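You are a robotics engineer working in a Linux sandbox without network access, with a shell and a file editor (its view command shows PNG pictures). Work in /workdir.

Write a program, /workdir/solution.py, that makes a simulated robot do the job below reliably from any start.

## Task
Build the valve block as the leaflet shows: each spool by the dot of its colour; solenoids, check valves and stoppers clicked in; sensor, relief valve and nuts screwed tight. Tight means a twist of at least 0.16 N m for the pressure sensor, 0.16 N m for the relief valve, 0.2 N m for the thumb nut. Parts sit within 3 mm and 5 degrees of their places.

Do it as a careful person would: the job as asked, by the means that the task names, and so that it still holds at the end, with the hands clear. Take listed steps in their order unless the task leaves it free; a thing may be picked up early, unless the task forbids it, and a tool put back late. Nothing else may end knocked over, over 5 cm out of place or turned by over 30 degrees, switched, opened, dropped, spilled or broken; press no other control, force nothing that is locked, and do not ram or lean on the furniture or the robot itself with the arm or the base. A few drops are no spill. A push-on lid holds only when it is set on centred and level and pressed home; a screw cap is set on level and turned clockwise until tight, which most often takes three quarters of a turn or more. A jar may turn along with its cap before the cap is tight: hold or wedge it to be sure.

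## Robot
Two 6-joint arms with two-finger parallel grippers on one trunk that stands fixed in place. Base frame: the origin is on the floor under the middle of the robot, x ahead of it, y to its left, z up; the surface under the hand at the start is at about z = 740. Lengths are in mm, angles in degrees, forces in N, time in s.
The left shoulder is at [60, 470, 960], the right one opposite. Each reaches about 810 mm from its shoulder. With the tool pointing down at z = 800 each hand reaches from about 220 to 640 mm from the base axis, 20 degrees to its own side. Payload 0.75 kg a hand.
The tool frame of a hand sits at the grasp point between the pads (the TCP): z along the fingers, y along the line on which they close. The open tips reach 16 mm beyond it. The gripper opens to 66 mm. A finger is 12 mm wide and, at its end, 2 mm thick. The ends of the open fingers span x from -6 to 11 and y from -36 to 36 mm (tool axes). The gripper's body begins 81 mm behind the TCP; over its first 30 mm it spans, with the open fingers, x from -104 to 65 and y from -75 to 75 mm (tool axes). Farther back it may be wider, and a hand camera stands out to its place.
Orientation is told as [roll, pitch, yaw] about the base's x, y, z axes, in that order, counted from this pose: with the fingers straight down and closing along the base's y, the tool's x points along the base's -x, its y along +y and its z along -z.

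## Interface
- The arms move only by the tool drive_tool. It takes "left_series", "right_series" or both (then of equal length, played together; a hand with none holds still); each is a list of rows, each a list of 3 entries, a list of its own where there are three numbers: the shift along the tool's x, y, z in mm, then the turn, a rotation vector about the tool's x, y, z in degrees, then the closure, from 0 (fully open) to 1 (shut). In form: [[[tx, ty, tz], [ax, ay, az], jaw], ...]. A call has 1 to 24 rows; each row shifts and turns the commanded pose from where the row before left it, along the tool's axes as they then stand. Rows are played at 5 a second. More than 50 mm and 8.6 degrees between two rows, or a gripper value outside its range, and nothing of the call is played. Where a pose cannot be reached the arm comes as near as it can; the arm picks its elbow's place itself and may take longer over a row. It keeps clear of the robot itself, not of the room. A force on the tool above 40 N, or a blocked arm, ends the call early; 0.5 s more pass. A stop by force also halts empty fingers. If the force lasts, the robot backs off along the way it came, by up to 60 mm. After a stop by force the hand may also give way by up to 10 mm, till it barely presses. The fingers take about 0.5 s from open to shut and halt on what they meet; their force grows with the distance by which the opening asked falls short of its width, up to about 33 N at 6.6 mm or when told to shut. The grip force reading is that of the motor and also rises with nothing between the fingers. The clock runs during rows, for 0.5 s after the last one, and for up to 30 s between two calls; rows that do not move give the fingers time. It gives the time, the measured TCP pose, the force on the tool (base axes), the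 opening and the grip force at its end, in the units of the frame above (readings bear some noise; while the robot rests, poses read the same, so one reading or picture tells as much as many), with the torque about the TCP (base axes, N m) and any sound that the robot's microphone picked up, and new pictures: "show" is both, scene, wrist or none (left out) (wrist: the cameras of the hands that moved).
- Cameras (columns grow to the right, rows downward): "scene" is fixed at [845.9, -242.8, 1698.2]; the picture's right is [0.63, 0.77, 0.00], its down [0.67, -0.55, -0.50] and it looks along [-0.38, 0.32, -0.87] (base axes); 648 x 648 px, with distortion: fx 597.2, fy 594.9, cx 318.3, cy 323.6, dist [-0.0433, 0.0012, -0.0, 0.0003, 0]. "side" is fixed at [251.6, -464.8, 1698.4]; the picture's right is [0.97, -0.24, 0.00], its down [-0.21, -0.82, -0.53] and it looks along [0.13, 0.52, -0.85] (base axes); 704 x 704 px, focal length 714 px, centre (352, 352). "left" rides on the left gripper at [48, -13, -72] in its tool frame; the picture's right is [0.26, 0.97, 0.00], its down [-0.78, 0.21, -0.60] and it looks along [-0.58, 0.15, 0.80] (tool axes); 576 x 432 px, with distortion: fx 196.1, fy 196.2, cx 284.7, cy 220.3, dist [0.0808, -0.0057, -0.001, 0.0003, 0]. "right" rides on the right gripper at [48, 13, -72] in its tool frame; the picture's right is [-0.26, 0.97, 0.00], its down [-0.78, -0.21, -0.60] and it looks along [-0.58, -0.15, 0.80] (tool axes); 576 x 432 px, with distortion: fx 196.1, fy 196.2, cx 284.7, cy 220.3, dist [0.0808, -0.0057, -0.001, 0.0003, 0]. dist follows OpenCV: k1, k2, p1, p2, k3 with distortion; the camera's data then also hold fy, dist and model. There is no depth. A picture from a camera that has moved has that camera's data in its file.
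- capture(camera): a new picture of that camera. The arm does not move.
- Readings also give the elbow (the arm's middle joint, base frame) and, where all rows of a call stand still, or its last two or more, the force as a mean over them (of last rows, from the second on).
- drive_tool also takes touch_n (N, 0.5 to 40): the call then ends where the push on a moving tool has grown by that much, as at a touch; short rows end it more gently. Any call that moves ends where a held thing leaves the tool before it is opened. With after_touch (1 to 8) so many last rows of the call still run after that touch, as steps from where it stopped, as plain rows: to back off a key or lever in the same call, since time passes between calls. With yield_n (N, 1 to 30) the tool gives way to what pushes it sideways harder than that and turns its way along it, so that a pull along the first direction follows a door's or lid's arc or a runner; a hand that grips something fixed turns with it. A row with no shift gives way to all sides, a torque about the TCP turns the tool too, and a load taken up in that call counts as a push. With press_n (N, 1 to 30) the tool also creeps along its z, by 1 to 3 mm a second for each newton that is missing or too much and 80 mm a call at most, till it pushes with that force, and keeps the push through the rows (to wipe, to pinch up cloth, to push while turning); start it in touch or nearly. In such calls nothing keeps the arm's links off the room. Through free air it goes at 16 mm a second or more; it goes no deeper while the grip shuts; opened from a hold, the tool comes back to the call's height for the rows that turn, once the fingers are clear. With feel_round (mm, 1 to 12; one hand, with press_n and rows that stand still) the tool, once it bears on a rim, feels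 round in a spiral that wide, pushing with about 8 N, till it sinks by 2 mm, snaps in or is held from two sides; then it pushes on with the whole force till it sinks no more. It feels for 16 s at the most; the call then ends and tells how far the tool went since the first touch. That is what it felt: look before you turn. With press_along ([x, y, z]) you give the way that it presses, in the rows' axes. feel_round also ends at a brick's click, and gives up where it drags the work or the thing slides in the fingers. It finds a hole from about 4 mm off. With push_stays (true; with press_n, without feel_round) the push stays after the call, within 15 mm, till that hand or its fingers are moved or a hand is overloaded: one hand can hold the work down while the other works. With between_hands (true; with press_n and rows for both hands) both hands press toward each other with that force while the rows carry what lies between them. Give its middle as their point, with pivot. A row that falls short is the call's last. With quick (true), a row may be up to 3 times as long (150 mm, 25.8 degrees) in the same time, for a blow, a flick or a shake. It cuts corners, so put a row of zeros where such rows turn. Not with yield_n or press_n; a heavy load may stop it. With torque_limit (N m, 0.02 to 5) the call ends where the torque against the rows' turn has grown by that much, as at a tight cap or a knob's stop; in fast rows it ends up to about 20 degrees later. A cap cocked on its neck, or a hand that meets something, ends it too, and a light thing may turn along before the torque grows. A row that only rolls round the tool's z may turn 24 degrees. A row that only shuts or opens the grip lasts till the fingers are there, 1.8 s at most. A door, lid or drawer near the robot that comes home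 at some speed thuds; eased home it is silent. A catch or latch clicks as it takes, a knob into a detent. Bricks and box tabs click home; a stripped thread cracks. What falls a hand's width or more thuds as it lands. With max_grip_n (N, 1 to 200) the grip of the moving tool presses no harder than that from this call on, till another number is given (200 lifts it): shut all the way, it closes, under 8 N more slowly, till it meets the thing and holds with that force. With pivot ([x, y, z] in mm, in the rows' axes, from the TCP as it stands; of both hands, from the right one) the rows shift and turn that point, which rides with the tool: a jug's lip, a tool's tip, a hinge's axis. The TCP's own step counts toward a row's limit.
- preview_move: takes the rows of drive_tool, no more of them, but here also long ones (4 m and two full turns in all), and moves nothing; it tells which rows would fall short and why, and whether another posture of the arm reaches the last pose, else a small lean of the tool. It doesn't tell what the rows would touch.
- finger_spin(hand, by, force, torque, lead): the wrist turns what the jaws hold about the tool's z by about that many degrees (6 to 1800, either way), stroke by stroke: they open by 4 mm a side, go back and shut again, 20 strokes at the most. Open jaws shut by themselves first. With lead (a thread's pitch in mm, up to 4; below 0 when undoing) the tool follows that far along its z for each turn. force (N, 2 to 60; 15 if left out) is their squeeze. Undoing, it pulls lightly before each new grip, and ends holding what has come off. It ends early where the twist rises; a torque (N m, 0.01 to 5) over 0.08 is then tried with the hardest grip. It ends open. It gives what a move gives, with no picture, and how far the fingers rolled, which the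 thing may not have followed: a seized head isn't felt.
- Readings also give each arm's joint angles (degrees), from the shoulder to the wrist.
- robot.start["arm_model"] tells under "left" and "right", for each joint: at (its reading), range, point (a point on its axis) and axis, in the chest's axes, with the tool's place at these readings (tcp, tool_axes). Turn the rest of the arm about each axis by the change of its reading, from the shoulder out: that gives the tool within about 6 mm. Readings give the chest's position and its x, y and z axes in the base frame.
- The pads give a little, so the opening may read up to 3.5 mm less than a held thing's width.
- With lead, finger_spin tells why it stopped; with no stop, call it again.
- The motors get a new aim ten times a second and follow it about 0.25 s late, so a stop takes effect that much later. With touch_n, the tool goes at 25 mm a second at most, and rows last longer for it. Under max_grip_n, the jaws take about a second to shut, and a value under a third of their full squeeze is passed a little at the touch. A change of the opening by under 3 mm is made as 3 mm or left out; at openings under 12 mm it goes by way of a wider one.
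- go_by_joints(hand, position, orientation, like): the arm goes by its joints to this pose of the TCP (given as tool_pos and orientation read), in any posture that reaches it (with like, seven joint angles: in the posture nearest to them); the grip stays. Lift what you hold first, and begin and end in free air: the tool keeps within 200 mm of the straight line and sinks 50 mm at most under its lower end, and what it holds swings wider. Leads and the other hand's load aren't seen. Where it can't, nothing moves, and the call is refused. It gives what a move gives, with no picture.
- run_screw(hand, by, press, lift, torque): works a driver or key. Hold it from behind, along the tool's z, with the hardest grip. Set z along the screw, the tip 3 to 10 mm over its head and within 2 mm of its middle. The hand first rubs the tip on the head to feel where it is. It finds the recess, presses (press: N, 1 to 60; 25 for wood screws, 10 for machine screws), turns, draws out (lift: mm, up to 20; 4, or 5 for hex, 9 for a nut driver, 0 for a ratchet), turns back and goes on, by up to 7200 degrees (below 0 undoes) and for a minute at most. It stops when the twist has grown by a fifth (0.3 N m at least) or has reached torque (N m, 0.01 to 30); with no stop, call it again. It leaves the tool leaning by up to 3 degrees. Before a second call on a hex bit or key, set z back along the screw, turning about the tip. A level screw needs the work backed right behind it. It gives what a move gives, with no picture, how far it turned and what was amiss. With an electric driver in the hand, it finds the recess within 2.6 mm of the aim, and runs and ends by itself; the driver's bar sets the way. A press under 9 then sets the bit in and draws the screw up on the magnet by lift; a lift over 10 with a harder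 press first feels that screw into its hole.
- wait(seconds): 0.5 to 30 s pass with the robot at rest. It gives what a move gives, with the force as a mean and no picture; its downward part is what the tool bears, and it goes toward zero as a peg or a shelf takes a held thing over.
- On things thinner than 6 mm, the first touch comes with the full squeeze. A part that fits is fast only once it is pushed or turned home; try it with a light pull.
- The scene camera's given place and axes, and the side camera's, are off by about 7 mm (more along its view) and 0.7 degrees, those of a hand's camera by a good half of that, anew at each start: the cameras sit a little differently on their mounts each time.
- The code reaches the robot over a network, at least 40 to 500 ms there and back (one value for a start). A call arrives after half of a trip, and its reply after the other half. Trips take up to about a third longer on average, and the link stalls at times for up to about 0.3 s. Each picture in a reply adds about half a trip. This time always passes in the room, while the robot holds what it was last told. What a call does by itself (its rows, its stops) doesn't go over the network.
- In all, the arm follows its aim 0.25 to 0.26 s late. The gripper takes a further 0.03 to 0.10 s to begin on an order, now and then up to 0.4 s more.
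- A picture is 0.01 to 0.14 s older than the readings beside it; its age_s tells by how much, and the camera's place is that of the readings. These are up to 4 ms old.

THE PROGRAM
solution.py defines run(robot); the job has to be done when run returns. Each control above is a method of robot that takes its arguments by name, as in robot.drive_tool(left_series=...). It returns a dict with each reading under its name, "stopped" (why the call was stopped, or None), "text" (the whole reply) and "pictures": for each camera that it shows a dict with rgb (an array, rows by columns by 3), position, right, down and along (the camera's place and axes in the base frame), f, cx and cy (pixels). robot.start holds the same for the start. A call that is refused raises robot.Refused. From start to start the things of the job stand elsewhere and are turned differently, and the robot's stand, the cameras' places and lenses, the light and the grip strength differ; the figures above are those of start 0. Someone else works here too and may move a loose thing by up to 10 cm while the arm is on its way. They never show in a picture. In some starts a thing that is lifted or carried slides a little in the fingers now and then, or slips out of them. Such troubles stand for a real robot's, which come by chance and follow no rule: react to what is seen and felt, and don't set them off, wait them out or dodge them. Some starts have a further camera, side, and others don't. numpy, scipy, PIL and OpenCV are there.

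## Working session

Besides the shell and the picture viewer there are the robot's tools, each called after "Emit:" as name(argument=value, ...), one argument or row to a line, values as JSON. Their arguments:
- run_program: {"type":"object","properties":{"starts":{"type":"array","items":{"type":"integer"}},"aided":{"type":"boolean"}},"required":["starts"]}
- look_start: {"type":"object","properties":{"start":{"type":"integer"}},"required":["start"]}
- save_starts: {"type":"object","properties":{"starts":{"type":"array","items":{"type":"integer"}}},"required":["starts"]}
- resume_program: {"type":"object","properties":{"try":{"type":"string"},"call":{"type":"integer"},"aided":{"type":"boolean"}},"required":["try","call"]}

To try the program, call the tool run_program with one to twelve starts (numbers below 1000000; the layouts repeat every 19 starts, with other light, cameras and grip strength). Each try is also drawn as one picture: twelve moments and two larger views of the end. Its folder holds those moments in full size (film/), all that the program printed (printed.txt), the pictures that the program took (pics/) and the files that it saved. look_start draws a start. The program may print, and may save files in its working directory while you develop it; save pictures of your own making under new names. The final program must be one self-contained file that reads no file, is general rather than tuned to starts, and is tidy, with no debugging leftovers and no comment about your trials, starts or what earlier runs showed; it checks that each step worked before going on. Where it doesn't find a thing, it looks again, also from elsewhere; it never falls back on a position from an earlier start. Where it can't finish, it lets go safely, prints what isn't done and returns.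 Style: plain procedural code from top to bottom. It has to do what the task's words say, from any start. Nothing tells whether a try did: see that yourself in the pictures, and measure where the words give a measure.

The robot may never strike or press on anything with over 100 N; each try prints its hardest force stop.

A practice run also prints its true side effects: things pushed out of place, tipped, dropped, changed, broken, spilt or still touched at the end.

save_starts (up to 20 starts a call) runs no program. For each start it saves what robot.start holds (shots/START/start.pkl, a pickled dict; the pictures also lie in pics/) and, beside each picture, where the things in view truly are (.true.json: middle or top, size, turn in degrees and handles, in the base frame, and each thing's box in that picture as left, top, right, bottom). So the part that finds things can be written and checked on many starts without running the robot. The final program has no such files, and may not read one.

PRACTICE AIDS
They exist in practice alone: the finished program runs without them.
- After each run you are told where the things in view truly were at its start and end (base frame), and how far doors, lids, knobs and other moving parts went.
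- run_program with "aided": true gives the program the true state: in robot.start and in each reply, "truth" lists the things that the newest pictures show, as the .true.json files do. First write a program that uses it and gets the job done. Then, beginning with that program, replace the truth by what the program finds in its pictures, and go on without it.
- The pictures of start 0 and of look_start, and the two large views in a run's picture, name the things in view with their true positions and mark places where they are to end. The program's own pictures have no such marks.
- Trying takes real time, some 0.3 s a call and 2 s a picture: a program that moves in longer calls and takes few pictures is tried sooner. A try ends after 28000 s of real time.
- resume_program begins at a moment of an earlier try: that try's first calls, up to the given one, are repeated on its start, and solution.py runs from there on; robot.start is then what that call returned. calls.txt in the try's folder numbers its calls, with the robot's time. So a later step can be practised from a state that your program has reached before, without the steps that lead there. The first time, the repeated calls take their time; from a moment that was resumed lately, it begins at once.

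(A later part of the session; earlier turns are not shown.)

```bash
cd /workdir && cat src/20_motion.py src/60_handling.py
```

```text
# ---------------------------------------------------------------- moving

class Trouble(Exception):
    """A step did not go as planned."""


def take_readings(reply):
    for hand, arm in ARM.items():
        if hand + "_joint angles" not in reply:
            continue
        read = np.delete(np.array(reply[hand + "_joint angles"], float), 2)
        roll, pitch, yaw = reply[hand + "_orientation"]
        axes = about(2, yaw) @ about(1, pitch) @ about(0, roll) @ TOOL_DOWN
        solved = posture(hand, np.array(reply[hand + "_tool_pos"], float), axes)
        arm["read"] = (read + solved) / 2 if np.abs(solved - read).max() < 0.4 else read
        arm["width"] = float(reply[hand + "_width"])
        arm["force"] = np.array(reply[hand + "_wrist_force"], float)
        arm["torque"] = np.array(reply[hand + "_wrist_torque"], float)
    STATE["time"] = reply.get("time", STATE.get("time", 0.0))
    if any(word in str(reply.get("heard")) for word in ("snap", "click")):
        STATE["click"] = STATE["time"]
    return reply


def call(control, **arguments):
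    try:
        return take_readings(getattr(STATE["robot"], control)(**arguments))
    except STATE["robot"].Refused as refusal:
        raise Trouble("the robot refused a call: %s" % refusal)


def joints_now(hand):
    return ARM[hand]["read"] + ARM[hand]["error"][:6]


def pose_now(hand):
    return tool_pose(hand, joints_now(hand))


def closure(opening):
    return float(np.clip(1 - opening / FULL_OPENING, 0, 1))


def still_rows(hand, count):
    return [[[0.0, 0.0, 0.0], [0.0, 0.0, 0.0], ARM[hand]["jaw"]]] * count


def rows_through(hand, orders, pace):
    """Rows that lead the commanded pose through joint orders. They are rounded as the robot rounds them."""
    rows, last = [], ARM[hand]["order"]
    p, axes = tool_pose(hand, last)
    for order in orders:
        share = np.linspace(0, 1, 25)
        places, frames_on_way = tool_pose(hand, last + share[:, None] * (order - last))
        steps = np.maximum(np.linalg.norm(np.diff(places, axis=0), axis=1) / 46,
                           np.linalg.norm(turn_vector(back(frames_on_way[:-1]) @ frames_on_way[1:]), axis=1) / 7.9) / pace
        gone = np.append(0, np.cumsum(steps + 1e-9))
        share = np.interp(np.linspace(0, gone[-1], int(gone[-1]) + 2)[1:], gone, share)
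        for place, frame in zip(*tool_pose(hand, last + share[:, None] * (order - last))):
            shift, twist = (axes.T @ (place - p)).round(1), turn_vector(axes.T @ frame).round(2)
            rows.append([shift.tolist(), twist.tolist(), ARM[hand]["jaw"]])
            p, axes = p + axes @ shift, axes @ turn(twist)
        last = order
    exact = posture(hand, p, axes)
    ARM[hand]["order"] = exact if np.abs(exact - last).max() < 0.5 else last.copy()
    return rows


def play(hand, orders, rest=0, show="none", pause=0, **options):
    """Drives through joint orders, with some rows at rest before and after them. Ends at the first stop."""
    rows = still_rows(hand, pause) + rows_through(hand, orders, 3 if options.get("quick") else 1) + still_rows(hand, rest)
    for first in range(0, len(rows), 24):
        last = first + 24 >= len(rows)
        reply = call("drive_tool", **{hand + "_series": rows[first:first + 24]}, show=show if last else "none", **options)
        if reply["stopped"] or "short by" in reply["text"]:
            set_order(hand)
            return {**reply, "stopped": reply["stopped"] or "out of reach"}
    return reply


def set_order(hand):
    """Orders the arm outright to where it is, so that the commanded pose is known again."""
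    order = ARM[hand]["read"] - sag(hand, joints_now(hand))
    for order in (order, np.clip(order, JOINT_LOW + 1, JOINT_HIGH - 1), ARM[hand]["read"]):
        p, axes = tool_pose(hand, order)
        p, angles = p.round(1), Rotation.from_matrix(axes @ TOOL_DOWN).as_euler("xyz", degrees=True).round(1)
        exact = posture(hand, p, Rotation.from_euler("xyz", angles, degrees=True).as_matrix() @ TOOL_DOWN)
        try:
            call("go_by_joints", hand=hand, position=p.tolist(), orientation=angles.tolist(), like=np.insert(order, 2, 0).tolist())
        except Trouble:
            continue
        ARM[hand]["order"] = exact if np.abs(exact - order).max() < 1 else order
        break
    ARM[hand].update(aim=joints_now(hand), way=np.zeros(6))


def set_opening(hand, opening, rows=2, **options):
    ARM[hand]["jaw"] = closure(opening)
    return play(hand, [], rows, **options)


def levers(hand, q):
    """Metres by which the elbow, the wrist and the hand's end (over the wrist) sink for a turn of each joint by one radian."""
    elbow, wrist, p, _ = (a[..., 2] for a in arm_points(hand, q + np.vstack([np.zeros(6), np.eye(6) * 0.01])))
    heights = np.stack([elbow, wrist, p - wrist], 1)
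    return (heights[0] - heights[1:]) / np.radians(0.01) / 1000


def sag(hand, q, push=0.0):
    """How far the joints stand from their orders under the arm's weight, while the fingertips push down with so many newtons."""
    lever = levers(hand, q)
    return (SAG * lever).sum(1) - COMPLIANCE * push * (lever @ [0, 1, 1.045])


def steer(hand, path, rest=0, push=0.0, **options):
    """Follows postures. Each joint's order makes up for its sag and runs ahead by what friction holds it back."""
    arm, orders = ARM[hand], []
    arm["way"] = arm["way"] * (np.abs(np.array(path) - arm["aim"]).max(0) > 0.06)
    for q, force in zip(path, np.broadcast_to(push, len(path))):
        moves = ((q - arm["aim"]) * arm["way"] > 0) | (np.abs(q - arm["aim"]) > 0.06)
        arm["way"] = np.where(moves, np.sign(q - arm["aim"]), arm["way"])
        arm["aim"] = np.where(moves, q, arm["aim"])
        friction = arm["friction"] + SAG_FRICTION * np.abs(sag(hand, q))
        orders.append(arm["aim"] - arm["error"][:6] - sag(hand, q, force) + arm["way"] * friction - arm["trim"])
    return play(hand, orders, rest, **options)


def relax(hand, **options):
    """Takes the strain off the arm where it stands."""
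    ARM[hand].update(aim=joints_now(hand), way=np.zeros(6), trim=np.zeros(6))
    return steer(hand, [joints_now(hand)], **options)


def postures(hand, p, axes):
    path = posture(hand, p, axes)
    if np.isnan(path).any():
        raise Trouble("the way leads out of reach")
    return path


def home_in(hand, p, axes, point, tolerance, **options):
    """Comes down to a tool pose with every joint under way, up to three times, till a point of the tool hits its place."""
    arm, heights = ARM[hand], np.array([16.0, 8.5, 3.5, 1.0, 0.0])
    path = postures(hand, p + UP * heights[:, None], axes)
    way = np.where(path[-1] - path[-3] < -1e-3, -1.0, 1.0)
    path -= way * np.maximum([0.7, 0.7, 0.7, 1.2, 1.2, 1.2] - (path[-1] - path[0]) * way, 0) * heights[:, None] / heights[0]
    for attempt, gain in enumerate((0.9, 0.6, 0.0)):
        reply = steer(hand, path[[2, 0, 0, 1, 2, 3, 4] if attempt else [0, 0, 1, 2, 3, 4]], **options)
        now, off = pose_now(hand), np.clip(joints_now(hand) - arm["aim"], -0.8, 0.8)
        if attempt == 0:
            arm["friction"] = np.clip(arm["friction"] - 0.1 * off * way, FRICTION - 0.15, FRICTION + 0.2)
        if np.linalg.norm((now[0] + now[1] @ point - p - axes @ point) * [1, 1, 0.3]) < tolerance * (1 + 0.3 * attempt):
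            break
        arm["trim"] = arm["trim"] + gain * off
    return reply


def held_points(hand):
    held = ARM[hand]["held"]
    return np.zeros((0, 3)) if held is None else hull_points(held)[::4]


def route(hand, goal, maps):
    """The corners of the roomiest way to a posture over everything in the maps."""
    start, best = joints_now(hand), (-np.inf, None)
    extra = np.vstack([finger_points(max(ARM[hand]["width"], FULL_OPENING * (1 - ARM[hand]["jaw"])))[:, ::3].reshape(-1, 3), held_points(hand)])
    for lift in (0, 5, 10, 16, 24, 34):
        raised = [np.maximum(q - [0, lift, 0, 0, 0, 0], np.minimum(q, JOINT_LOW + 3)) for q in (start, goal)]
        corners = [start] + raised * (lift > 0) + [goal]
        path = np.vstack([np.linspace(a, b, int(np.abs(b - a).max() / 2.5) + 3)[1:] for a, b in zip(corners, corners[1:])])
        places = tool_pose(hand, path)[0]
        from_ends = np.minimum(*(np.linalg.norm(places - tool_pose(hand, q)[0], axis=1) for q in (start, goal)))
        room = (arm_clearance(hand, maps, path, extra) - np.minimum(0.4 * from_ends, MARGINS[-1])).min()
        if room > best[0]:
            best = (room, corners[1:])
        if room >= 0:
            break
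    return best[1]


def travel(hand, goal, maps, rest=0, show="none"):
    """Goes to a posture through free air."""
    ARM[hand]["trim"] = np.zeros(6)
    reply = steer(hand, route(hand, goal, maps), rest, show=show)
    if reply["stopped"] == "out of reach":
        reply = steer(hand, route(hand, goal, maps), rest, show=show)
    if reply["stopped"]:
        raise Trouble("the arm was stopped on its way: " + str(reply["stopped"]))
    return reply




# ---------------------------------------------------------------- taking up and putting down

def height_over(hand, p):
    return pose_now(hand)[0][2] - p[2]


def grasp_pose(move):
    """The grasp of a move with the tool pose for it, from where the part is now thought to be."""
    part = move["part"]
    held, axis = loosened(grasp(part["kind"], move["grasp"]), part["axis"], move["slip"])
    return (held,) + tool_for(held, part["p"], axis, move["line"])


def pick_cost(move):
    (held, p, axes), part = grasp_pose(move), move["part"]
    return tool_cost(move["hand"], p[None], axes[None], HOVER, held["opening"][None], obstacles(part), floor_under(part["p"]))[0]


def look_before(move):
    """Goes over the part of a move and measures it and its neighbours. Tells whether the move still holds."""
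    hand, part = move["hand"], move["part"]
    (held, p, axes), cost, before = grasp_pose(move), pick_cost(move), dict(part)
    hover = postures(hand, p + way_in(axes) * HOVER, axes)
    set_order(hand)
    views = [view for view in best_views(STATE["looks"], part["p"], 2) if np.linalg.norm(view["p"] - part["p"]) < 260]
    eye = camera_pose(hand, hover - ARM[hand]["error"][:6], ARM[hand]["error"])[0]
    if not any(angle_between(view["p"] - part["p"], eye - part["p"]) > 30 for view in views):
        views += look_from_aside(hand, part, [eye], hover)
    roomy = arm_clearance(hand, obstacles(), hover[None], finger_points(FULL_OPENING))[0] >= 8
    views.append(view_from(hand, hover, obstacles(), FULL_OPENING if roomy else held["opening"]))
    review(views, part["p"])
    there = any(other is part for other in STATE["loose"])
    STATE["looks"] = views if there else []
    return (there and np.linalg.norm(part["p"] - before["p"]) < 20 and angle_between(part["axis"], before["axis"]) < 12
            and pick_cost(move) < cost + 2.5)


def sink(hand, p, axes, way):
    """Goes the last bit down to a tool pose. Gives the height at which the tool stays over it."""
    above = max(height_over(hand, p), 1.0) / way[2]
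    steer(hand, postures(hand, p + way * np.outer([0.7, 0.4, 0.2, 0.07, 0], above), axes))
    extra = 0.0
    for _ in range(2):
        if height_over(hand, p) > 0.8:
            extra += min(height_over(hand, p), 2.5)
            steer(hand, postures(hand, (p - UP * extra)[None], axes))
    return height_over(hand, p)


def withdraw(hand, height=HOVER, **options):
    """Lifts the tool clear of what lies between the fingers."""
    p, axes = pose_now(hand)
    path = posture(hand, p + way_in(axes) * np.outer([0.05, 0.12, 0.25, 0.45, 0.7, 1], height), axes)
    path = path[~np.isnan(path).any(1)]
    return steer(hand, path if len(path) else [joints_now(hand) - [0, 5, 0, 0, 0, 0]], **options)


def still_held(hand):
    if abs(ARM[hand]["width"] - ARM[hand]["held"]["grip"]) > 3.5:
        raise Trouble("the %s slipped in the fingers" % ARM[hand]["held"]["kind"])


def take_up(move):
    """Grips the part of a move and lifts it."""
    hand, part = move["hand"], move["part"]
    held, p, axes = grasp_pose(move)
    ARM[hand]["jaw"], STATE["looks"] = closure(held["opening"]), []
    part.update(sure=False, failed=part.get("failed", 0) + blame(hand, held))
    home_in(hand, p + way_in(axes) * 17, axes, GRIP_POINT, 1.8)
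    if sink(hand, p, axes, way_in(axes)) > 3.5:
        withdraw(hand)
        raise Trouble("the fingers did not get down beside the " + part["kind"])
    p, axes = pose_now(hand)
    set_opening(hand, 0, 3)
    if not -7 < ARM[hand]["width"] - held["width"] < 4 or ARM[hand]["width"] < 3:
        set_opening(hand, max(held["opening"], ARM[hand]["width"] + 7), 2)
        withdraw(hand)
        raise Trouble("the fingers missed the " + part["kind"])
    if not any(move["slip"]) and not held["axis"][1]:
        held.update(p=axes.T @ (part["p"] - p) * [1, 0, 1], axis=unit(axes.T @ part["axis"] * [1, 0, 1]))
    ARM[hand]["held"] = {**held, "p": held["p"] * [1, 0, 1], "grip": ARM[hand]["width"], "origin": part, "line": move["line"]}
    STATE["loose"] = but(STATE["loose"], part)
    withdraw(hand, rest=1, show="wrist")
    still_held(hand)


def let_go(hand, **options):
    relax(hand)
    set_opening(hand, max(ARM[hand]["held"]["width"], ARM[hand]["width"]) + 7.5, 2)
    ARM[hand]["held"] = None
    return withdraw(hand, **options)


def lower(hand, p, axes, goal, push=0.0, step=3.0):
    """Leads the tool straight down to a height over p, with a push that grows on the way. Gives the height reached."""
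    height = max(height_over(hand, p), goal)
    count = max(int((height - goal) / step) + 1, 3 if push else 1)
    share = np.arange(1, count + 1) / count
    steer(hand, postures(hand, p + np.outer(height + share * (goal - height), UP), axes), push=push * share)
    return height_over(hand, p)


def put_down(hand, end, line):
    """Sets the held part down on the bench."""
    p, axes = tool_for(ARM[hand]["held"], end["p"], end["axis"], line)
    travel(hand, postures(hand, p + UP * HOVER, axes), obstacles(), 1, "wrist")
    steer(hand, postures(hand, p + np.outer([30, 18, 11, 7], UP), axes))
    if ARM[hand]["width"] < 2.5:
        raise Trouble("the %s fell out of the fingers" % end["kind"])
    if lower(hand, p, axes, -3) < -1.5:
        lower(hand, p, axes, -5.5)
    STATE["loose"] = STATE["loose"] + [{"kind": end["kind"], "p": end["p"], "axis": end["axis"], "share": 0.6, "sure": False}]
    let_go(hand)


def clear_hands(seats):
    """After trouble: sets down what a hand still holds, or looks for what it has lost."""
    for hand, arm in ARM.items():
        held, (p, axes) = arm["held"], pose_now(hand)
        if held is None:
            continue
        part = {"kind": held["kind"], "p": p + axes @ held["p"], "axis": axes @ held["axis"]}
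        if arm["width"] < 2.5:
            arm["held"], STATE["last seen"][held["kind"]] = None, part["p"]
            withdraw(hand)
            search(held["kind"])
        else:
            move = plan_move(part, of_kind(seats, held["kind"]), 1, False, hand)
            put_down(hand, *((move["end"], move["end line"]) if np.isfinite(move["cost"]) else (held["origin"], held["line"])))


# ---------------------------------------------------------------- fitting

def feel_for_hole(hand, p, axes, force):
    """Lets the arm feel round for a hole. Gives the place p, shifted to where it found one."""
    relax(hand)
    if not play(hand, [], 3, press_n=force, feel_round=4, press_along=(axes.T @ -UP).tolist())["stopped"]:
        set_order(hand)
    return np.append(pose_now(hand)[0][:2], p[2])


def lead_in(hand, kind, p, axes):
    """Leads the held part from over its hole down to where it is let go. Tells whether it got there."""
    (meets, release, _), began = FITS[kind], STATE["time"]
    for depth in sorted({max(meets - 5, release), max(min(meets - 5, -5), release)}, reverse=True):
        if lower(hand, p, axes, depth - 1) > depth + 2 and lower(hand, p, axes, depth - 1, 5) > depth + 2 and STATE["click"] <= began:
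            p = feel_for_hole(hand, p, axes, 10)
            if height_over(hand, p) > depth + 2.5 and STATE["click"] <= began:
                return False
    if kind in CLICKING:
        for push in (8, 18, 24, 30, 36):
            if STATE["click"] <= began and ARM[hand]["width"] > 2.5:
                lower(hand, p, axes, max(release - 2, height_over(hand, p) - (14 if push < 10 else 4)), push, 4)
        return STATE["click"] > began
    for push in (0, 4, 8):
        if height_over(hand, p) > release + 1.5:
            lower(hand, p, axes, max(release - 0.5, height_over(hand, p) - 14), push, 5)
    return height_over(hand, p) < release + 4


def looks_seated(seat, views):
    part = rated(seat, [free_pixels(view, STATE["loose"]) for view in views])
    return part["share"] > -9 or part["seen"] < 0.04


def put_in(hand, seat, line):
    """Brings the held part over its seat and leads it in."""
    held, kind, meets = ARM[hand]["held"], seat["kind"], FITS[seat["kind"]][0]
    p, axes = tool_for(held, raised_to(seat, 0), seat["axis"], line)
    travel(hand, postures(hand, p + UP * (meets + 26), axes), obstacles(), 1, "wrist")
    still_held(hand)
    tip = held["p"] - held["axis"] * half_length(kind) * (kind != "strap")
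    home_in(hand, p + UP * (meets + 5), axes, tip, 0.9)
    if not lead_in(hand, kind, p, axes):
        STATE["failed"][kind] = STATE["failed"].get(kind, 0) + blame(hand, held)
        withdraw(hand, max(meets + 26 - height_over(hand, p), 10))
        raise Trouble("the %s did not go in" % kind)
    part = {**seat, "seat": seat, "done": kind not in THREADS, "turned": 0.0}
    part["p"] = raised_to(seat, THREADS[kind][1]) if kind in THREADS else seat["p"]
    STATE["fitted"].append(part)
    if not looks_seated(part, [hand_view(hand, let_go(hand, rest=1, show="wrist"))]):
        take_back(part)


def take_back(part):
    STATE["fitted"] = but(STATE["fitted"], part)
    STATE["last seen"][part["kind"]] = part["p"]
    search(part["kind"])
    raise Trouble("the %s is not in its seat" % part["kind"])


def turning_grasp(part):
    """The hand, grasp and cross lines, in clockwise order, for the longest easy stroke round an upright part."""
    kind, maps, best = part["kind"], obstacles(part), (np.inf,)
    table, lines = grasps(kind), ring(48)[::-1]
    for index in np.nonzero(table["usual"] & (table["axis"][:, 2] < -0.75) & (table["cost"] == 0))[0]:
        held = grasp(kind, index)
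        held["p"] = held["p"] - [3.5, 0, 0]
        p, axes = tool_for(held, part["p"], UP, lines)
        for hand in SIDE:
            costs = tool_cost(hand, p, axes, 25, np.full(len(p), held["width"] + 7.5), maps, STATE["fixture"]["block"][2])
            q = posture(hand, p, axes)
            for count in (37, 31, 25, 22, 19, 16, 13, 10, 7):
                runs = (np.arange(len(p))[:, None] + np.arange(count)) % len(p)
                smooth = np.nan_to_num(np.abs(np.diff(q[runs], axis=1)), nan=99).max((1, 2)) < 25
                total = np.where(smooth, costs[runs].max(1) + 75 / count + abs(held["axis"][0]) * 12, np.inf)
                if total.min() < best[0]:
                    best = (total.min(), hand, held, lines[runs[total.argmin()]])
    if not np.isfinite(best[0]):
        raise Trouble("no hand can turn the " + kind)
    return best[1:]


def screw_tight(part):
    """Turns a part clockwise, stroke by stroke, till the twist stops two strokes running."""
    kind, (hand, held, lines) = part["kind"], turning_grasp(part)
    (whole, takes), stroke, opening, tight = THREADS[kind], 7.5 * (len(lines) - 1), held["width"] + 7.5, 0
    p, axes = tool_for(held, part["p"], UP, lines[0])
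    take_turn(hand)
    ARM[hand]["jaw"] = closure(opening)
    travel(hand, postures(hand, p + UP * HOVER, axes), obstacles())
    home_in(hand, p + UP * 20, axes, GRIP_POINT, 1.0)
    sink(hand, p, axes, UP)
    for _ in range(int(1.7 * whole / stroke) + 4):
        part["p"] = raised_to(part["seat"], np.interp(part["turned"] + stroke / 2, [0, whole], [takes, FITS[kind][2]]))
        path = postures(hand, *tool_for(held, part["p"] - UP * 1.2, UP, lines))
        quick = bool(part["turned"] + stroke + 90 < whole and not tight)
        ARM[hand]["jaw"] = 1.0
        reply = steer(hand, path[3::3] if quick else path[1:], pause=1, quick=quick, torque_limit=TIGHTENING_TORQUE)
        gripped, reached = ARM[hand]["width"] > held["width"] - 6, np.abs(path - joints_now(hand)).max(1).argmin()
        twisted = "torque" in str(reply["stopped"]) or reply[hand + "_wrist_torque"][2] > TIGHTENING_TORQUE
        part["turned"], tight = part["turned"] + 7.5 * reached, tight + 1 if twisted else 0
        ARM[hand]["jaw"] = closure(opening)
        if tight == 2 or not gripped:
            break
        steer(hand, path[:reached + 1:3][::-1], pause=1, quick=True)
    set_opening(hand, opening, 2)
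    view = hand_view(hand, withdraw(hand, rest=1, show="wrist"))
    if not looks_seated(part, [view]) or not gripped:
        take_back(part)
    if tight < 2:
        raise Trouble("the %s does not get tight" % kind)
    part.update(p=part["seat"]["p"], done=True)
```

```bash
cd /workdir && cat src/70_main.py src/55_looking.py
```

```text
# ---------------------------------------------------------------- the job

def leaflet_steps():
    """The seats in the order of the leaflet, in groups of one kind."""
    steps = [[seat(kind, BORE_X, y) for y in BORE_Y if STATE["dots"][y] == kind] for kind in ("red spool", "blue spool")]
    steps += [[seat("solenoid", BORE_X, y) for y in BORE_Y], [seat("strap", BORE_X, 0)], [seat("nut", BORE_X, y) for y in STUD_Y]]
    steps += [[seat(kind, PORT_X, y) for y in ys] for kind, ys in (
        ("strainer", [90]), ("sensor", [90]), ("relief valve", [-90]), ("check valve", [54, -54]), ("stopper", [18, -18]))]
    return [seats for seats in steps if seats]


def carry_out(move):
    if look_before(move):
        take_up(move)
        (put_in if move["to seat"] else put_down)(move["hand"], move["end"], move["end line"])


def shut_in(part, steps):
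    """Whether the parts that are fitted before a part would make it hard to take up."""
    upto = [seats[0]["kind"] for seats in steps].index(part["kind"])
    if part["p"][0] < STATE["fixture"]["block"][0] + 30 or "spool" in part["kind"]:
        return False
    later = obstacles(part, [seat for seats in steps[:upto + 1] for seat in seats])
    if pick_costs(part, later, 1)[0].min() < 8:
        return False
    now, cost = pick_costs(part, obstacles(part), 3)[0].min(), pick_costs(part, later, 3)[0].min()
    return cost > max(8, now + 2)


def fetch_early(steps):
    """Brings the parts that the growing assembly would shut in to a free place."""
    all_seats, passed = sum(steps, []), []
    for _ in range(40):
        try:
            clear_hands(all_seats)
            parts = [part for part in but(STATE["loose"], *passed) if of_kind(all_seats, part["kind"])]
            if not parts:
                return
            move = plan_move(parts[0], of_kind(all_seats, parts[0]["kind"]), 3, False) if shut_in(parts[0], steps) else {"cost": np.inf}
            if np.isfinite(move["cost"]):
                carry_out(move)
            else:
                passed.append(parts[0])
        except Trouble as trouble:
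            print("Trying again:", trouble)


def make_room(parts, seats):
    raise Trouble("no way to take up the " + parts[0]["kind"])


def advance(seats):
    """Does the next thing that brings a part nearer to one of some empty seats."""
    kind = seats[0]["kind"]
    parts = of_kind(STATE["loose"], kind)
    if not parts:
        return search(kind)
    move, unsure = best_move(parts, seats), [part for part in parts if not part["sure"]]
    if np.isfinite(move["cost"]):
        carry_out(move)
    elif unsure:
        inspect(unsure[0])
    else:
        make_room(parts, seats)


def do_step(seats, all_seats):
    """Fills some seats, with a limited number of attempts. Tells whether that worked."""
    for _ in range(10 + 6 * len(seats)):
        empty = but(seats, *[part["seat"] for part in STATE["fitted"]])
        untight = [part for part in STATE["fitted"] if not part["done"]]
        if not empty and not untight:
            return True
        try:
            clear_hands(all_seats)
            if untight:
                screw_tight(untight[0])
            else:
                advance(empty)
        except Trouble as trouble:
            print("Trying again:", trouble)
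    return False


def finish(all_seats):
    """Sets down what is still held and takes the hands away."""
    for _ in range(3):
        try:
            clear_hands(all_seats)
            for hand in SIDE:
                park(hand)
            return
        except Trouble as trouble:
            print("Trying again:", trouble)


def run(robot):
    begin(robot)
    try:
        survey()
    except Trouble as trouble:
        print("Nothing is fitted:", trouble)
        return
    steps = leaflet_steps()
    all_seats = sum(steps, [])
    fetch_early(steps)
    for seats in steps:
        if not do_step(seats, all_seats):
            break
    finish(all_seats)
    left = but(all_seats, *[part["seat"] for part in STATE["fitted"] if part["done"]])
    print("Not done: " + ", ".join(seat["kind"] for seat in left) if left else "The valve block is built.")


# ---------------------------------------------------------------- looking with the hands

def park_posture(hand):
    return posture(hand, np.array([300.0, SIDE[hand] * 560, 1020]), tool_axes(0))


def park(hand):
    if np.abs(joints_now(hand) - park_posture(hand)).max() > 8:
        travel(hand, park_posture(hand), obstacles())


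def take_turn(hand):
    """Gets the other arm out of the way."""
    for other in SIDE:
        if other != hand:
            park(other)


def hand_view(hand, reply):
    return make_view(reply["pictures"][hand], hand)


def view_from(hand, q, maps, opening=FULL_OPENING):
    take_turn(hand)
    ARM[hand]["jaw"] = closure(opening)
    return hand_view(hand, travel(hand, q, maps, 2, "wrist"))


def lofty_maps():
    """Maps for moving about while not all parts are known."""
    return np.maximum(obstacles(), np.float32(TABLE_Z + 105))


def look_postures(hand, target, maps, distances):
    """Postures in free air from which a hand's camera sees a place ahead of the open fingers, and where the camera is then."""
    yaw, pitch, distance = (a.ravel() for a in np.meshgrid(np.arange(-180, 180, 15.0), np.arange(-50, 51, 10.0), distances))
    axes = np.concatenate([tool_axes(yaw, pitch)] + [tool_axes(yaw, pitch * 0.5) @ about(0, roll) for roll in (-25, 25)])
    eye = target - apply(axes, np.tile(distance, 3)[:, None] * (MOUNT_AXES[hand] @ unit([0, -0.5, 1])))
    q = posture(hand, eye - axes @ MOUNT_PLACE[hand], axes)
    good = np.nonzero((slack(hand, q) > 3) & (q[:, 4] > 20) & (eye[:, 2] - target[2] > 0.5 * np.tile(distance, 3)))[0]
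    good = good[in_sight(STATE["heights"], target + UP * 4, eye[good])]
    if len(good):
        good = good[arm_clearance(hand, maps, q[good], finger_points(FULL_OPENING)[:, ::2]) >= MARGINS[-1]]
    return q[good], eye[good]


def find_block():
    """Looks for the block with every camera, before and after the arms make way. Gives the fixed cameras' views."""
    views = [make_view(picture, camera) for camera, picture in STATE["robot"].start["pictures"].items()]
    for hand in SIDE:
        set_order(hand)
        steer(hand, [park_posture(hand)])
    fixed = [make_view(call("capture", camera=camera)["pictures"][camera], camera) for camera in STATE["camera error"]]
    found = [find_fixture(view, "block") for view in views + fixed]
    for hand, side in SIDE.items():
        if max(score for score, _ in found) < 0.45:
            for y in (280, 60):
                reply = steer(hand, [posture(hand, np.array([340.0, side * y, 1000]), tool_axes(0))], 2, show="wrist")
                found.append(find_fixture(hand_view(hand, reply), "block"))
            steer(hand, [park_posture(hand)])
    STATE["fixture"]["block"] = max(found, key=lambda option: option[0])[1]
    if any([sight(view, "block", 3) for view in fixed]):
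        calibrate()
    STATE["heights"] = height_map()
    return fixed


def unlike_postures(hand, target, count):
    """Postures for looking at a place that differ as much as may be, the plainest first."""
    q = look_postures(hand, target, lofty_maps(), (200, 260))[0]
    q = q[(slack(hand, q) > 6) & (np.abs(q[:, 5]) < 130) & (np.abs(q[:, 3]) < 75)]
    chosen = [q[np.abs(q[:, 3:] - [0, 80, 0]).sum(1).argmin()]] if len(q) else []
    for _ in range(count - 1 if len(q) else 0):
        chosen.append(q[np.min([np.linalg.norm((q - other) * [1, 2, 1, 1, 1, 0.5], axis=1) for other in chosen], 0).argmax()])
    return chosen


def sight_fixtures(view, degrees):
    return any([sight(view, name, degrees) for name, pose in STATE["fixture"].items() if in_picture(view, project(view, pose[:3]), 20)])


def calibrate_arm(hand, tray, views):
    """Learns an arm's errors from pictures of the block and of the tray on its side, which it adds to the views."""
    sightings = 0
    for name, count in (("block", 5), (tray, 2)):
        if name not in STATE["fixture"]:
            likely = on_fixture("block", FIXTURES[name]["likely"])
            STATE["fixture"][name] = max((find_fixture(view, name, likely) for view in views), key=lambda option: option[0])[1]
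        options = unlike_postures(hand, STATE["fixture"][name][:3], count + 4)
        planned = options[:1] + sorted(options[1:count], key=lambda q: q[5])
        for k, q in enumerate(planned + options[count:]):
            if k < count or sightings < 4:
                views.append(view_from(hand, q, lofty_maps()))
                if sight_fixtures(views[-1], 10 if sightings < 1 else 5 if sightings < 4 else 3):
                    sightings += 1
                    calibrate()
        if sightings < 3:
            raise Trouble("the block could not be made out")
        ARM[hand]["calibrated"] = True
        for view in views:
            place_view(view)
    STATE["lens"][hand] = {name: views[-1][name] for name in ("rgb", "f", "centre", "dist", "hidden")}


def bench_spots():
    """Places all over the bench where a part could be."""
    (low, high), block = STATE["bench"], STATE["fixture"]["block"]
    xs, ys = np.arange(STAND_FRONT + 20, block[0] + 290, 40), np.arange(block[1] - 560, block[1] + 561, 40)
    spots = np.stack(np.meshgrid(xs, ys, [0.0]), -1).reshape(-1, 3)
    spots[:, 2] = height_at(STATE["heights"], spots) + 12
    return spots[(spots[:, 2] < block[2] + 14) & (spots[:, :2] > low).all(1) & (spots[:, :2] < high).all(1)]


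def shows(hand, p, axes, spots):
    """How well a hand's camera shows some spots from each of many poses, from 0 to 0.6."""
    lens, way = STATE["lens"][hand], (spots - p[:, None]).astype(np.float32)
    uv, distance = pixels(lens, way @ axes.astype(np.float32)), np.linalg.norm(way, axis=2)
    good = in_picture(lens, uv, 15) & ~unseen(lens, uv) & (way[..., 2] < -0.5 * distance)
    for rise in (12, 26, 42):
        passed = spots + way * (rise / np.minimum(way[..., 2:], -1))
        good &= passed[..., 2] > height_at(STATE["heights"], passed)
    return 0.6 * good * np.clip((480 - distance) / 220, 0, 1)


def sweep(spots, count, least, views=()):
    """Takes up to so many pictures, till each spot is shown from two sides or little more is to be gained."""
    maps, options, chosen, need = lofty_maps(), {}, {hand: [] for hand in SIDE}, np.ones(len(spots))
    for view in views:
        if view["camera"] in SIDE:
            need *= 1 - shows(view["camera"], view["p"][None], view["axes"][None], spots)[0]
    for hand, side in SIDE.items():
        x, y, yaw, pitch = STATE["random"].uniform([220, -150, -180, -30], [680, 720, 180, 25], (1500, 4)).T
        q = posture(hand, np.column_stack([x, y * side, 0 * x + TABLE_Z + 165]), tool_axes(yaw, pitch))
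        q = q[(slack(hand, q) > 5) & (np.abs(q[:, 5]) < 110)]
        q = q[arm_clearance(hand, maps, q, finger_points(FULL_OPENING)[:, ::2]) >= MARGINS[-1]]
        options[hand] = q, shows(hand, *camera_pose(hand, q - ARM[hand]["error"][:6], ARM[hand]["error"]), spots)
    for _ in range(count):
        gain, k, hand = max((gains.max(), gains.argmax(), hand) for hand in SIDE for gains in [options[hand][1] @ need ** 2])
        if gain > least:
            chosen[hand].append(options[hand][0][k])
            need *= 1 - options[hand][1][k]
    fresh = []
    for hand in sorted(SIDE, key=lambda hand: -np.abs(joints_now(hand) - park_posture(hand)).max()):
        for _ in range(len(chosen[hand])):
            nearest = np.argmin([np.abs(q - joints_now(hand)).max() for q in chosen[hand]])
            fresh.append(view_from(hand, chosen[hand].pop(nearest), maps))
    return fresh


def dot_colour(views, y):
    place, redness = on_fixture("block", [DOT_X, y, 0]), 0.0
    for view in best_views(views, place, 5):
        red, _, blue = sample(view["rgb"], project(view, place + ring(6) * 2)).mean(0) * STATE["gain"][view["camera"]]
        redness += (red - blue) / (red + blue + 1)
    return "red" if redness > 0 else "blue"


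def survey():
    """Calibrates the arms and finds the fixtures, the dots' colours and the parts."""
    views = find_block()
    for hand, tray in (("left", "short tray"), ("right", "long tray")):
        calibrate_arm(hand, tray, views)
    balance_colours(views)
    find_bench(views)
    fresh = sweep(bench_spots(), 10, 3.5, views)
    for view in fresh + [view for view in views if view["camera"] not in SIDE]:
        sight_fixtures(view, 1 if view["camera"] in SIDE else 3)
    calibrate()
    views += fresh
    for view in views:
        place_view(view)
    balance_colours(views)
    find_bench(views)
    STATE["dots"] = {y: dot_colour(views, y) + " spool" for y in BORE_Y}
    STATE["counts"].update({kind: list(STATE["dots"].values()).count(kind) for kind in ("red spool", "blue spool")})
    add_parts(views, ["strap"])
    for strap in STATE["loose"]:
        if strap["p"][2] > TABLE_Z + 12:
            STATE["rest"] = np.append(strap["p"] - UP * STRAP_THICKNESS / 2, STATE["fixture"]["block"][3])
            STATE["heights"] = height_map()
    for view in views:
        view.pop("evidence", None)
    add_parts(views, COUNTS)


# ---------------------------------------------------------------- keeping track of the parts

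def of_kind(parts, kind):
    return [part for part in parts if part["kind"] == kind]


def but(parts, *left_out):
    return [part for part in parts if not any(part is other for other in left_out)]


def still_to_fit(kind):
    return STATE["counts"][kind] - len(of_kind(STATE["fitted"], kind))


def forget(part):
    STATE["loose"] = but(STATE["loose"], part)
    STATE["last seen"][part["kind"]] = part["p"]


def measure(part, views, others):
    """A part fitted anew to some views; a squat one is tried in all the ways in which it can rest."""
    kind, views = part["kind"], [free_pixels(view, others) for view in views]
    axes = [part["axis"]] + ([UP, -UP] + list(ring(6)) if kind in ("nut", "stopper") else [])
    options = [climb(kind, part["p"][None], axis[None], views, (2, 1.5, 1, 0.5)) for axis in axes]
    best = max(options, key=lambda option: option["merit"])
    new = refine(best, views)
    if abs(new["axis"][2]) > 0.985:
        new["axis"] = UP * np.sign(new["axis"][2])
    return {**new, "views": views}


def add_parts(views, kinds, doubtful=(), centre=np.zeros(3), reach=np.inf):
    """Adds to the loose parts what some views show near a place. Of a kind that has too many, the least sure go."""
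    loose, whole = STATE["loose"], np.isinf(reach)
    wanted = {kind: 0 for kind in COUNTS}
    wanted.update({kind: still_to_fit(kind) - sum(whole or part["sure"] for part in of_kind(loose, kind)) for kind in kinds})
    found = find_parts(views, loose + STATE["fitted"], wanted, doubtful, centre, reach)
    for part in found:
        new = measure(part, part["views"], but(loose + STATE["fitted"] + found, part))
        lacking = still_to_fit(new["kind"]) > len(of_kind(STATE["loose"], new["kind"]))
        if new["share"] > (0.2 if lacking else 0.55):
            STATE["loose"] = STATE["loose"] + [{"kind": new["kind"], "p": new["p"], "axis": new["axis"], "share": new["share"], "sure": False}]
    for kind in kinds:
        ranked = sorted(of_kind(STATE["loose"], kind), key=lambda part: -part["share"] - part["sure"] - (np.linalg.norm(part["p"] - centre) < reach))
        STATE["loose"] = but(STATE["loose"], *ranked[still_to_fit(kind):])


def review(views, centre, reach=75.0):
    """Brings the loose parts near a place up to date from close views."""
    doubtful, dropped = [], []
    for part in sorted(STATE["loose"], key=lambda part: np.linalg.norm(part["p"] - centre)):
        near = best_views(views, part["p"], 4)
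        if np.linalg.norm(part["p"][:2] - centre[:2]) < reach and near:
            new = measure(part, near, but(STATE["loose"] + STATE["fitted"], part))
            if new["seen"] > 0.25 and new["share"] > 0.55:
                if len(near) > 1 or not part["sure"]:
                    part.update(p=new["p"], axis=new["axis"], share=new["share"], sure=len(near) > 1)
            elif new["seen"] > 0.25:
                forget(part)
                doubtful.append(new)
                dropped.append(part)
    known = list(STATE["loose"])
    add_parts(views, COUNTS, doubtful, centre, reach + 90 * bool(dropped))
    for new in but(STATE["loose"], *known):
        for old in of_kind(dropped, new["kind"]):
            if np.linalg.norm(old["p"] - new["p"]) < 15:
                old.update(new)
                STATE["loose"] = but(STATE["loose"], new, old) + [old]


def look_from_aside(hand, part, eyes, next_q):
    """A picture of a part that adds the most to those from some places."""
    q, eye = look_postures(hand, part["p"], obstacles(part), (150, 190, 240))
    if not len(q):
        return []
    toward = eye - part["p"]
    cost = (sum(np.maximum(50 - angle_between(toward, other - part["p"]), 0) for other in eyes) + np.linalg.norm(toward, axis=1) / 4
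            + np.abs(q - next_q).max(1) / 6 + np.abs(angle_between(toward, part["axis"]) - 90) / 3)
    return [view_from(hand, q[cost.argmin()], obstacles())]


def inspect(part):
    """Looks at a part from two sides with the hand that comes closer."""
    views = []
    for hand in sorted(SIDE, key=lambda hand: np.linalg.norm(STATE["shoulder"][hand] - part["p"])) * 2:
        for _ in range(2 - len(views)):
            views += look_from_aside(hand, part, [view["p"] for view in views], joints_now(hand))
    review(views, part["p"])
    STATE["looks"] = views


def search(kind):
    """Looks for a missing part, first round the place where it was last, then all over the bench."""
    spots, last = bench_spots(), STATE["last seen"].pop(kind, None)
    STATE["looks"] = []
    if last is not None:
        views = sweep(spots[np.linalg.norm(spots[:, :2] - last[:2], axis=1) < 150], 4, 1.0)
        add_parts(views, COUNTS, (), last, 220)
    if len(of_kind(STATE["loose"], kind)) < still_to_fit(kind) and STATE["searches"] < 4:
        STATE["searches"] += 1
        add_parts(sweep(spots, 16, 2.0), COUNTS)
```

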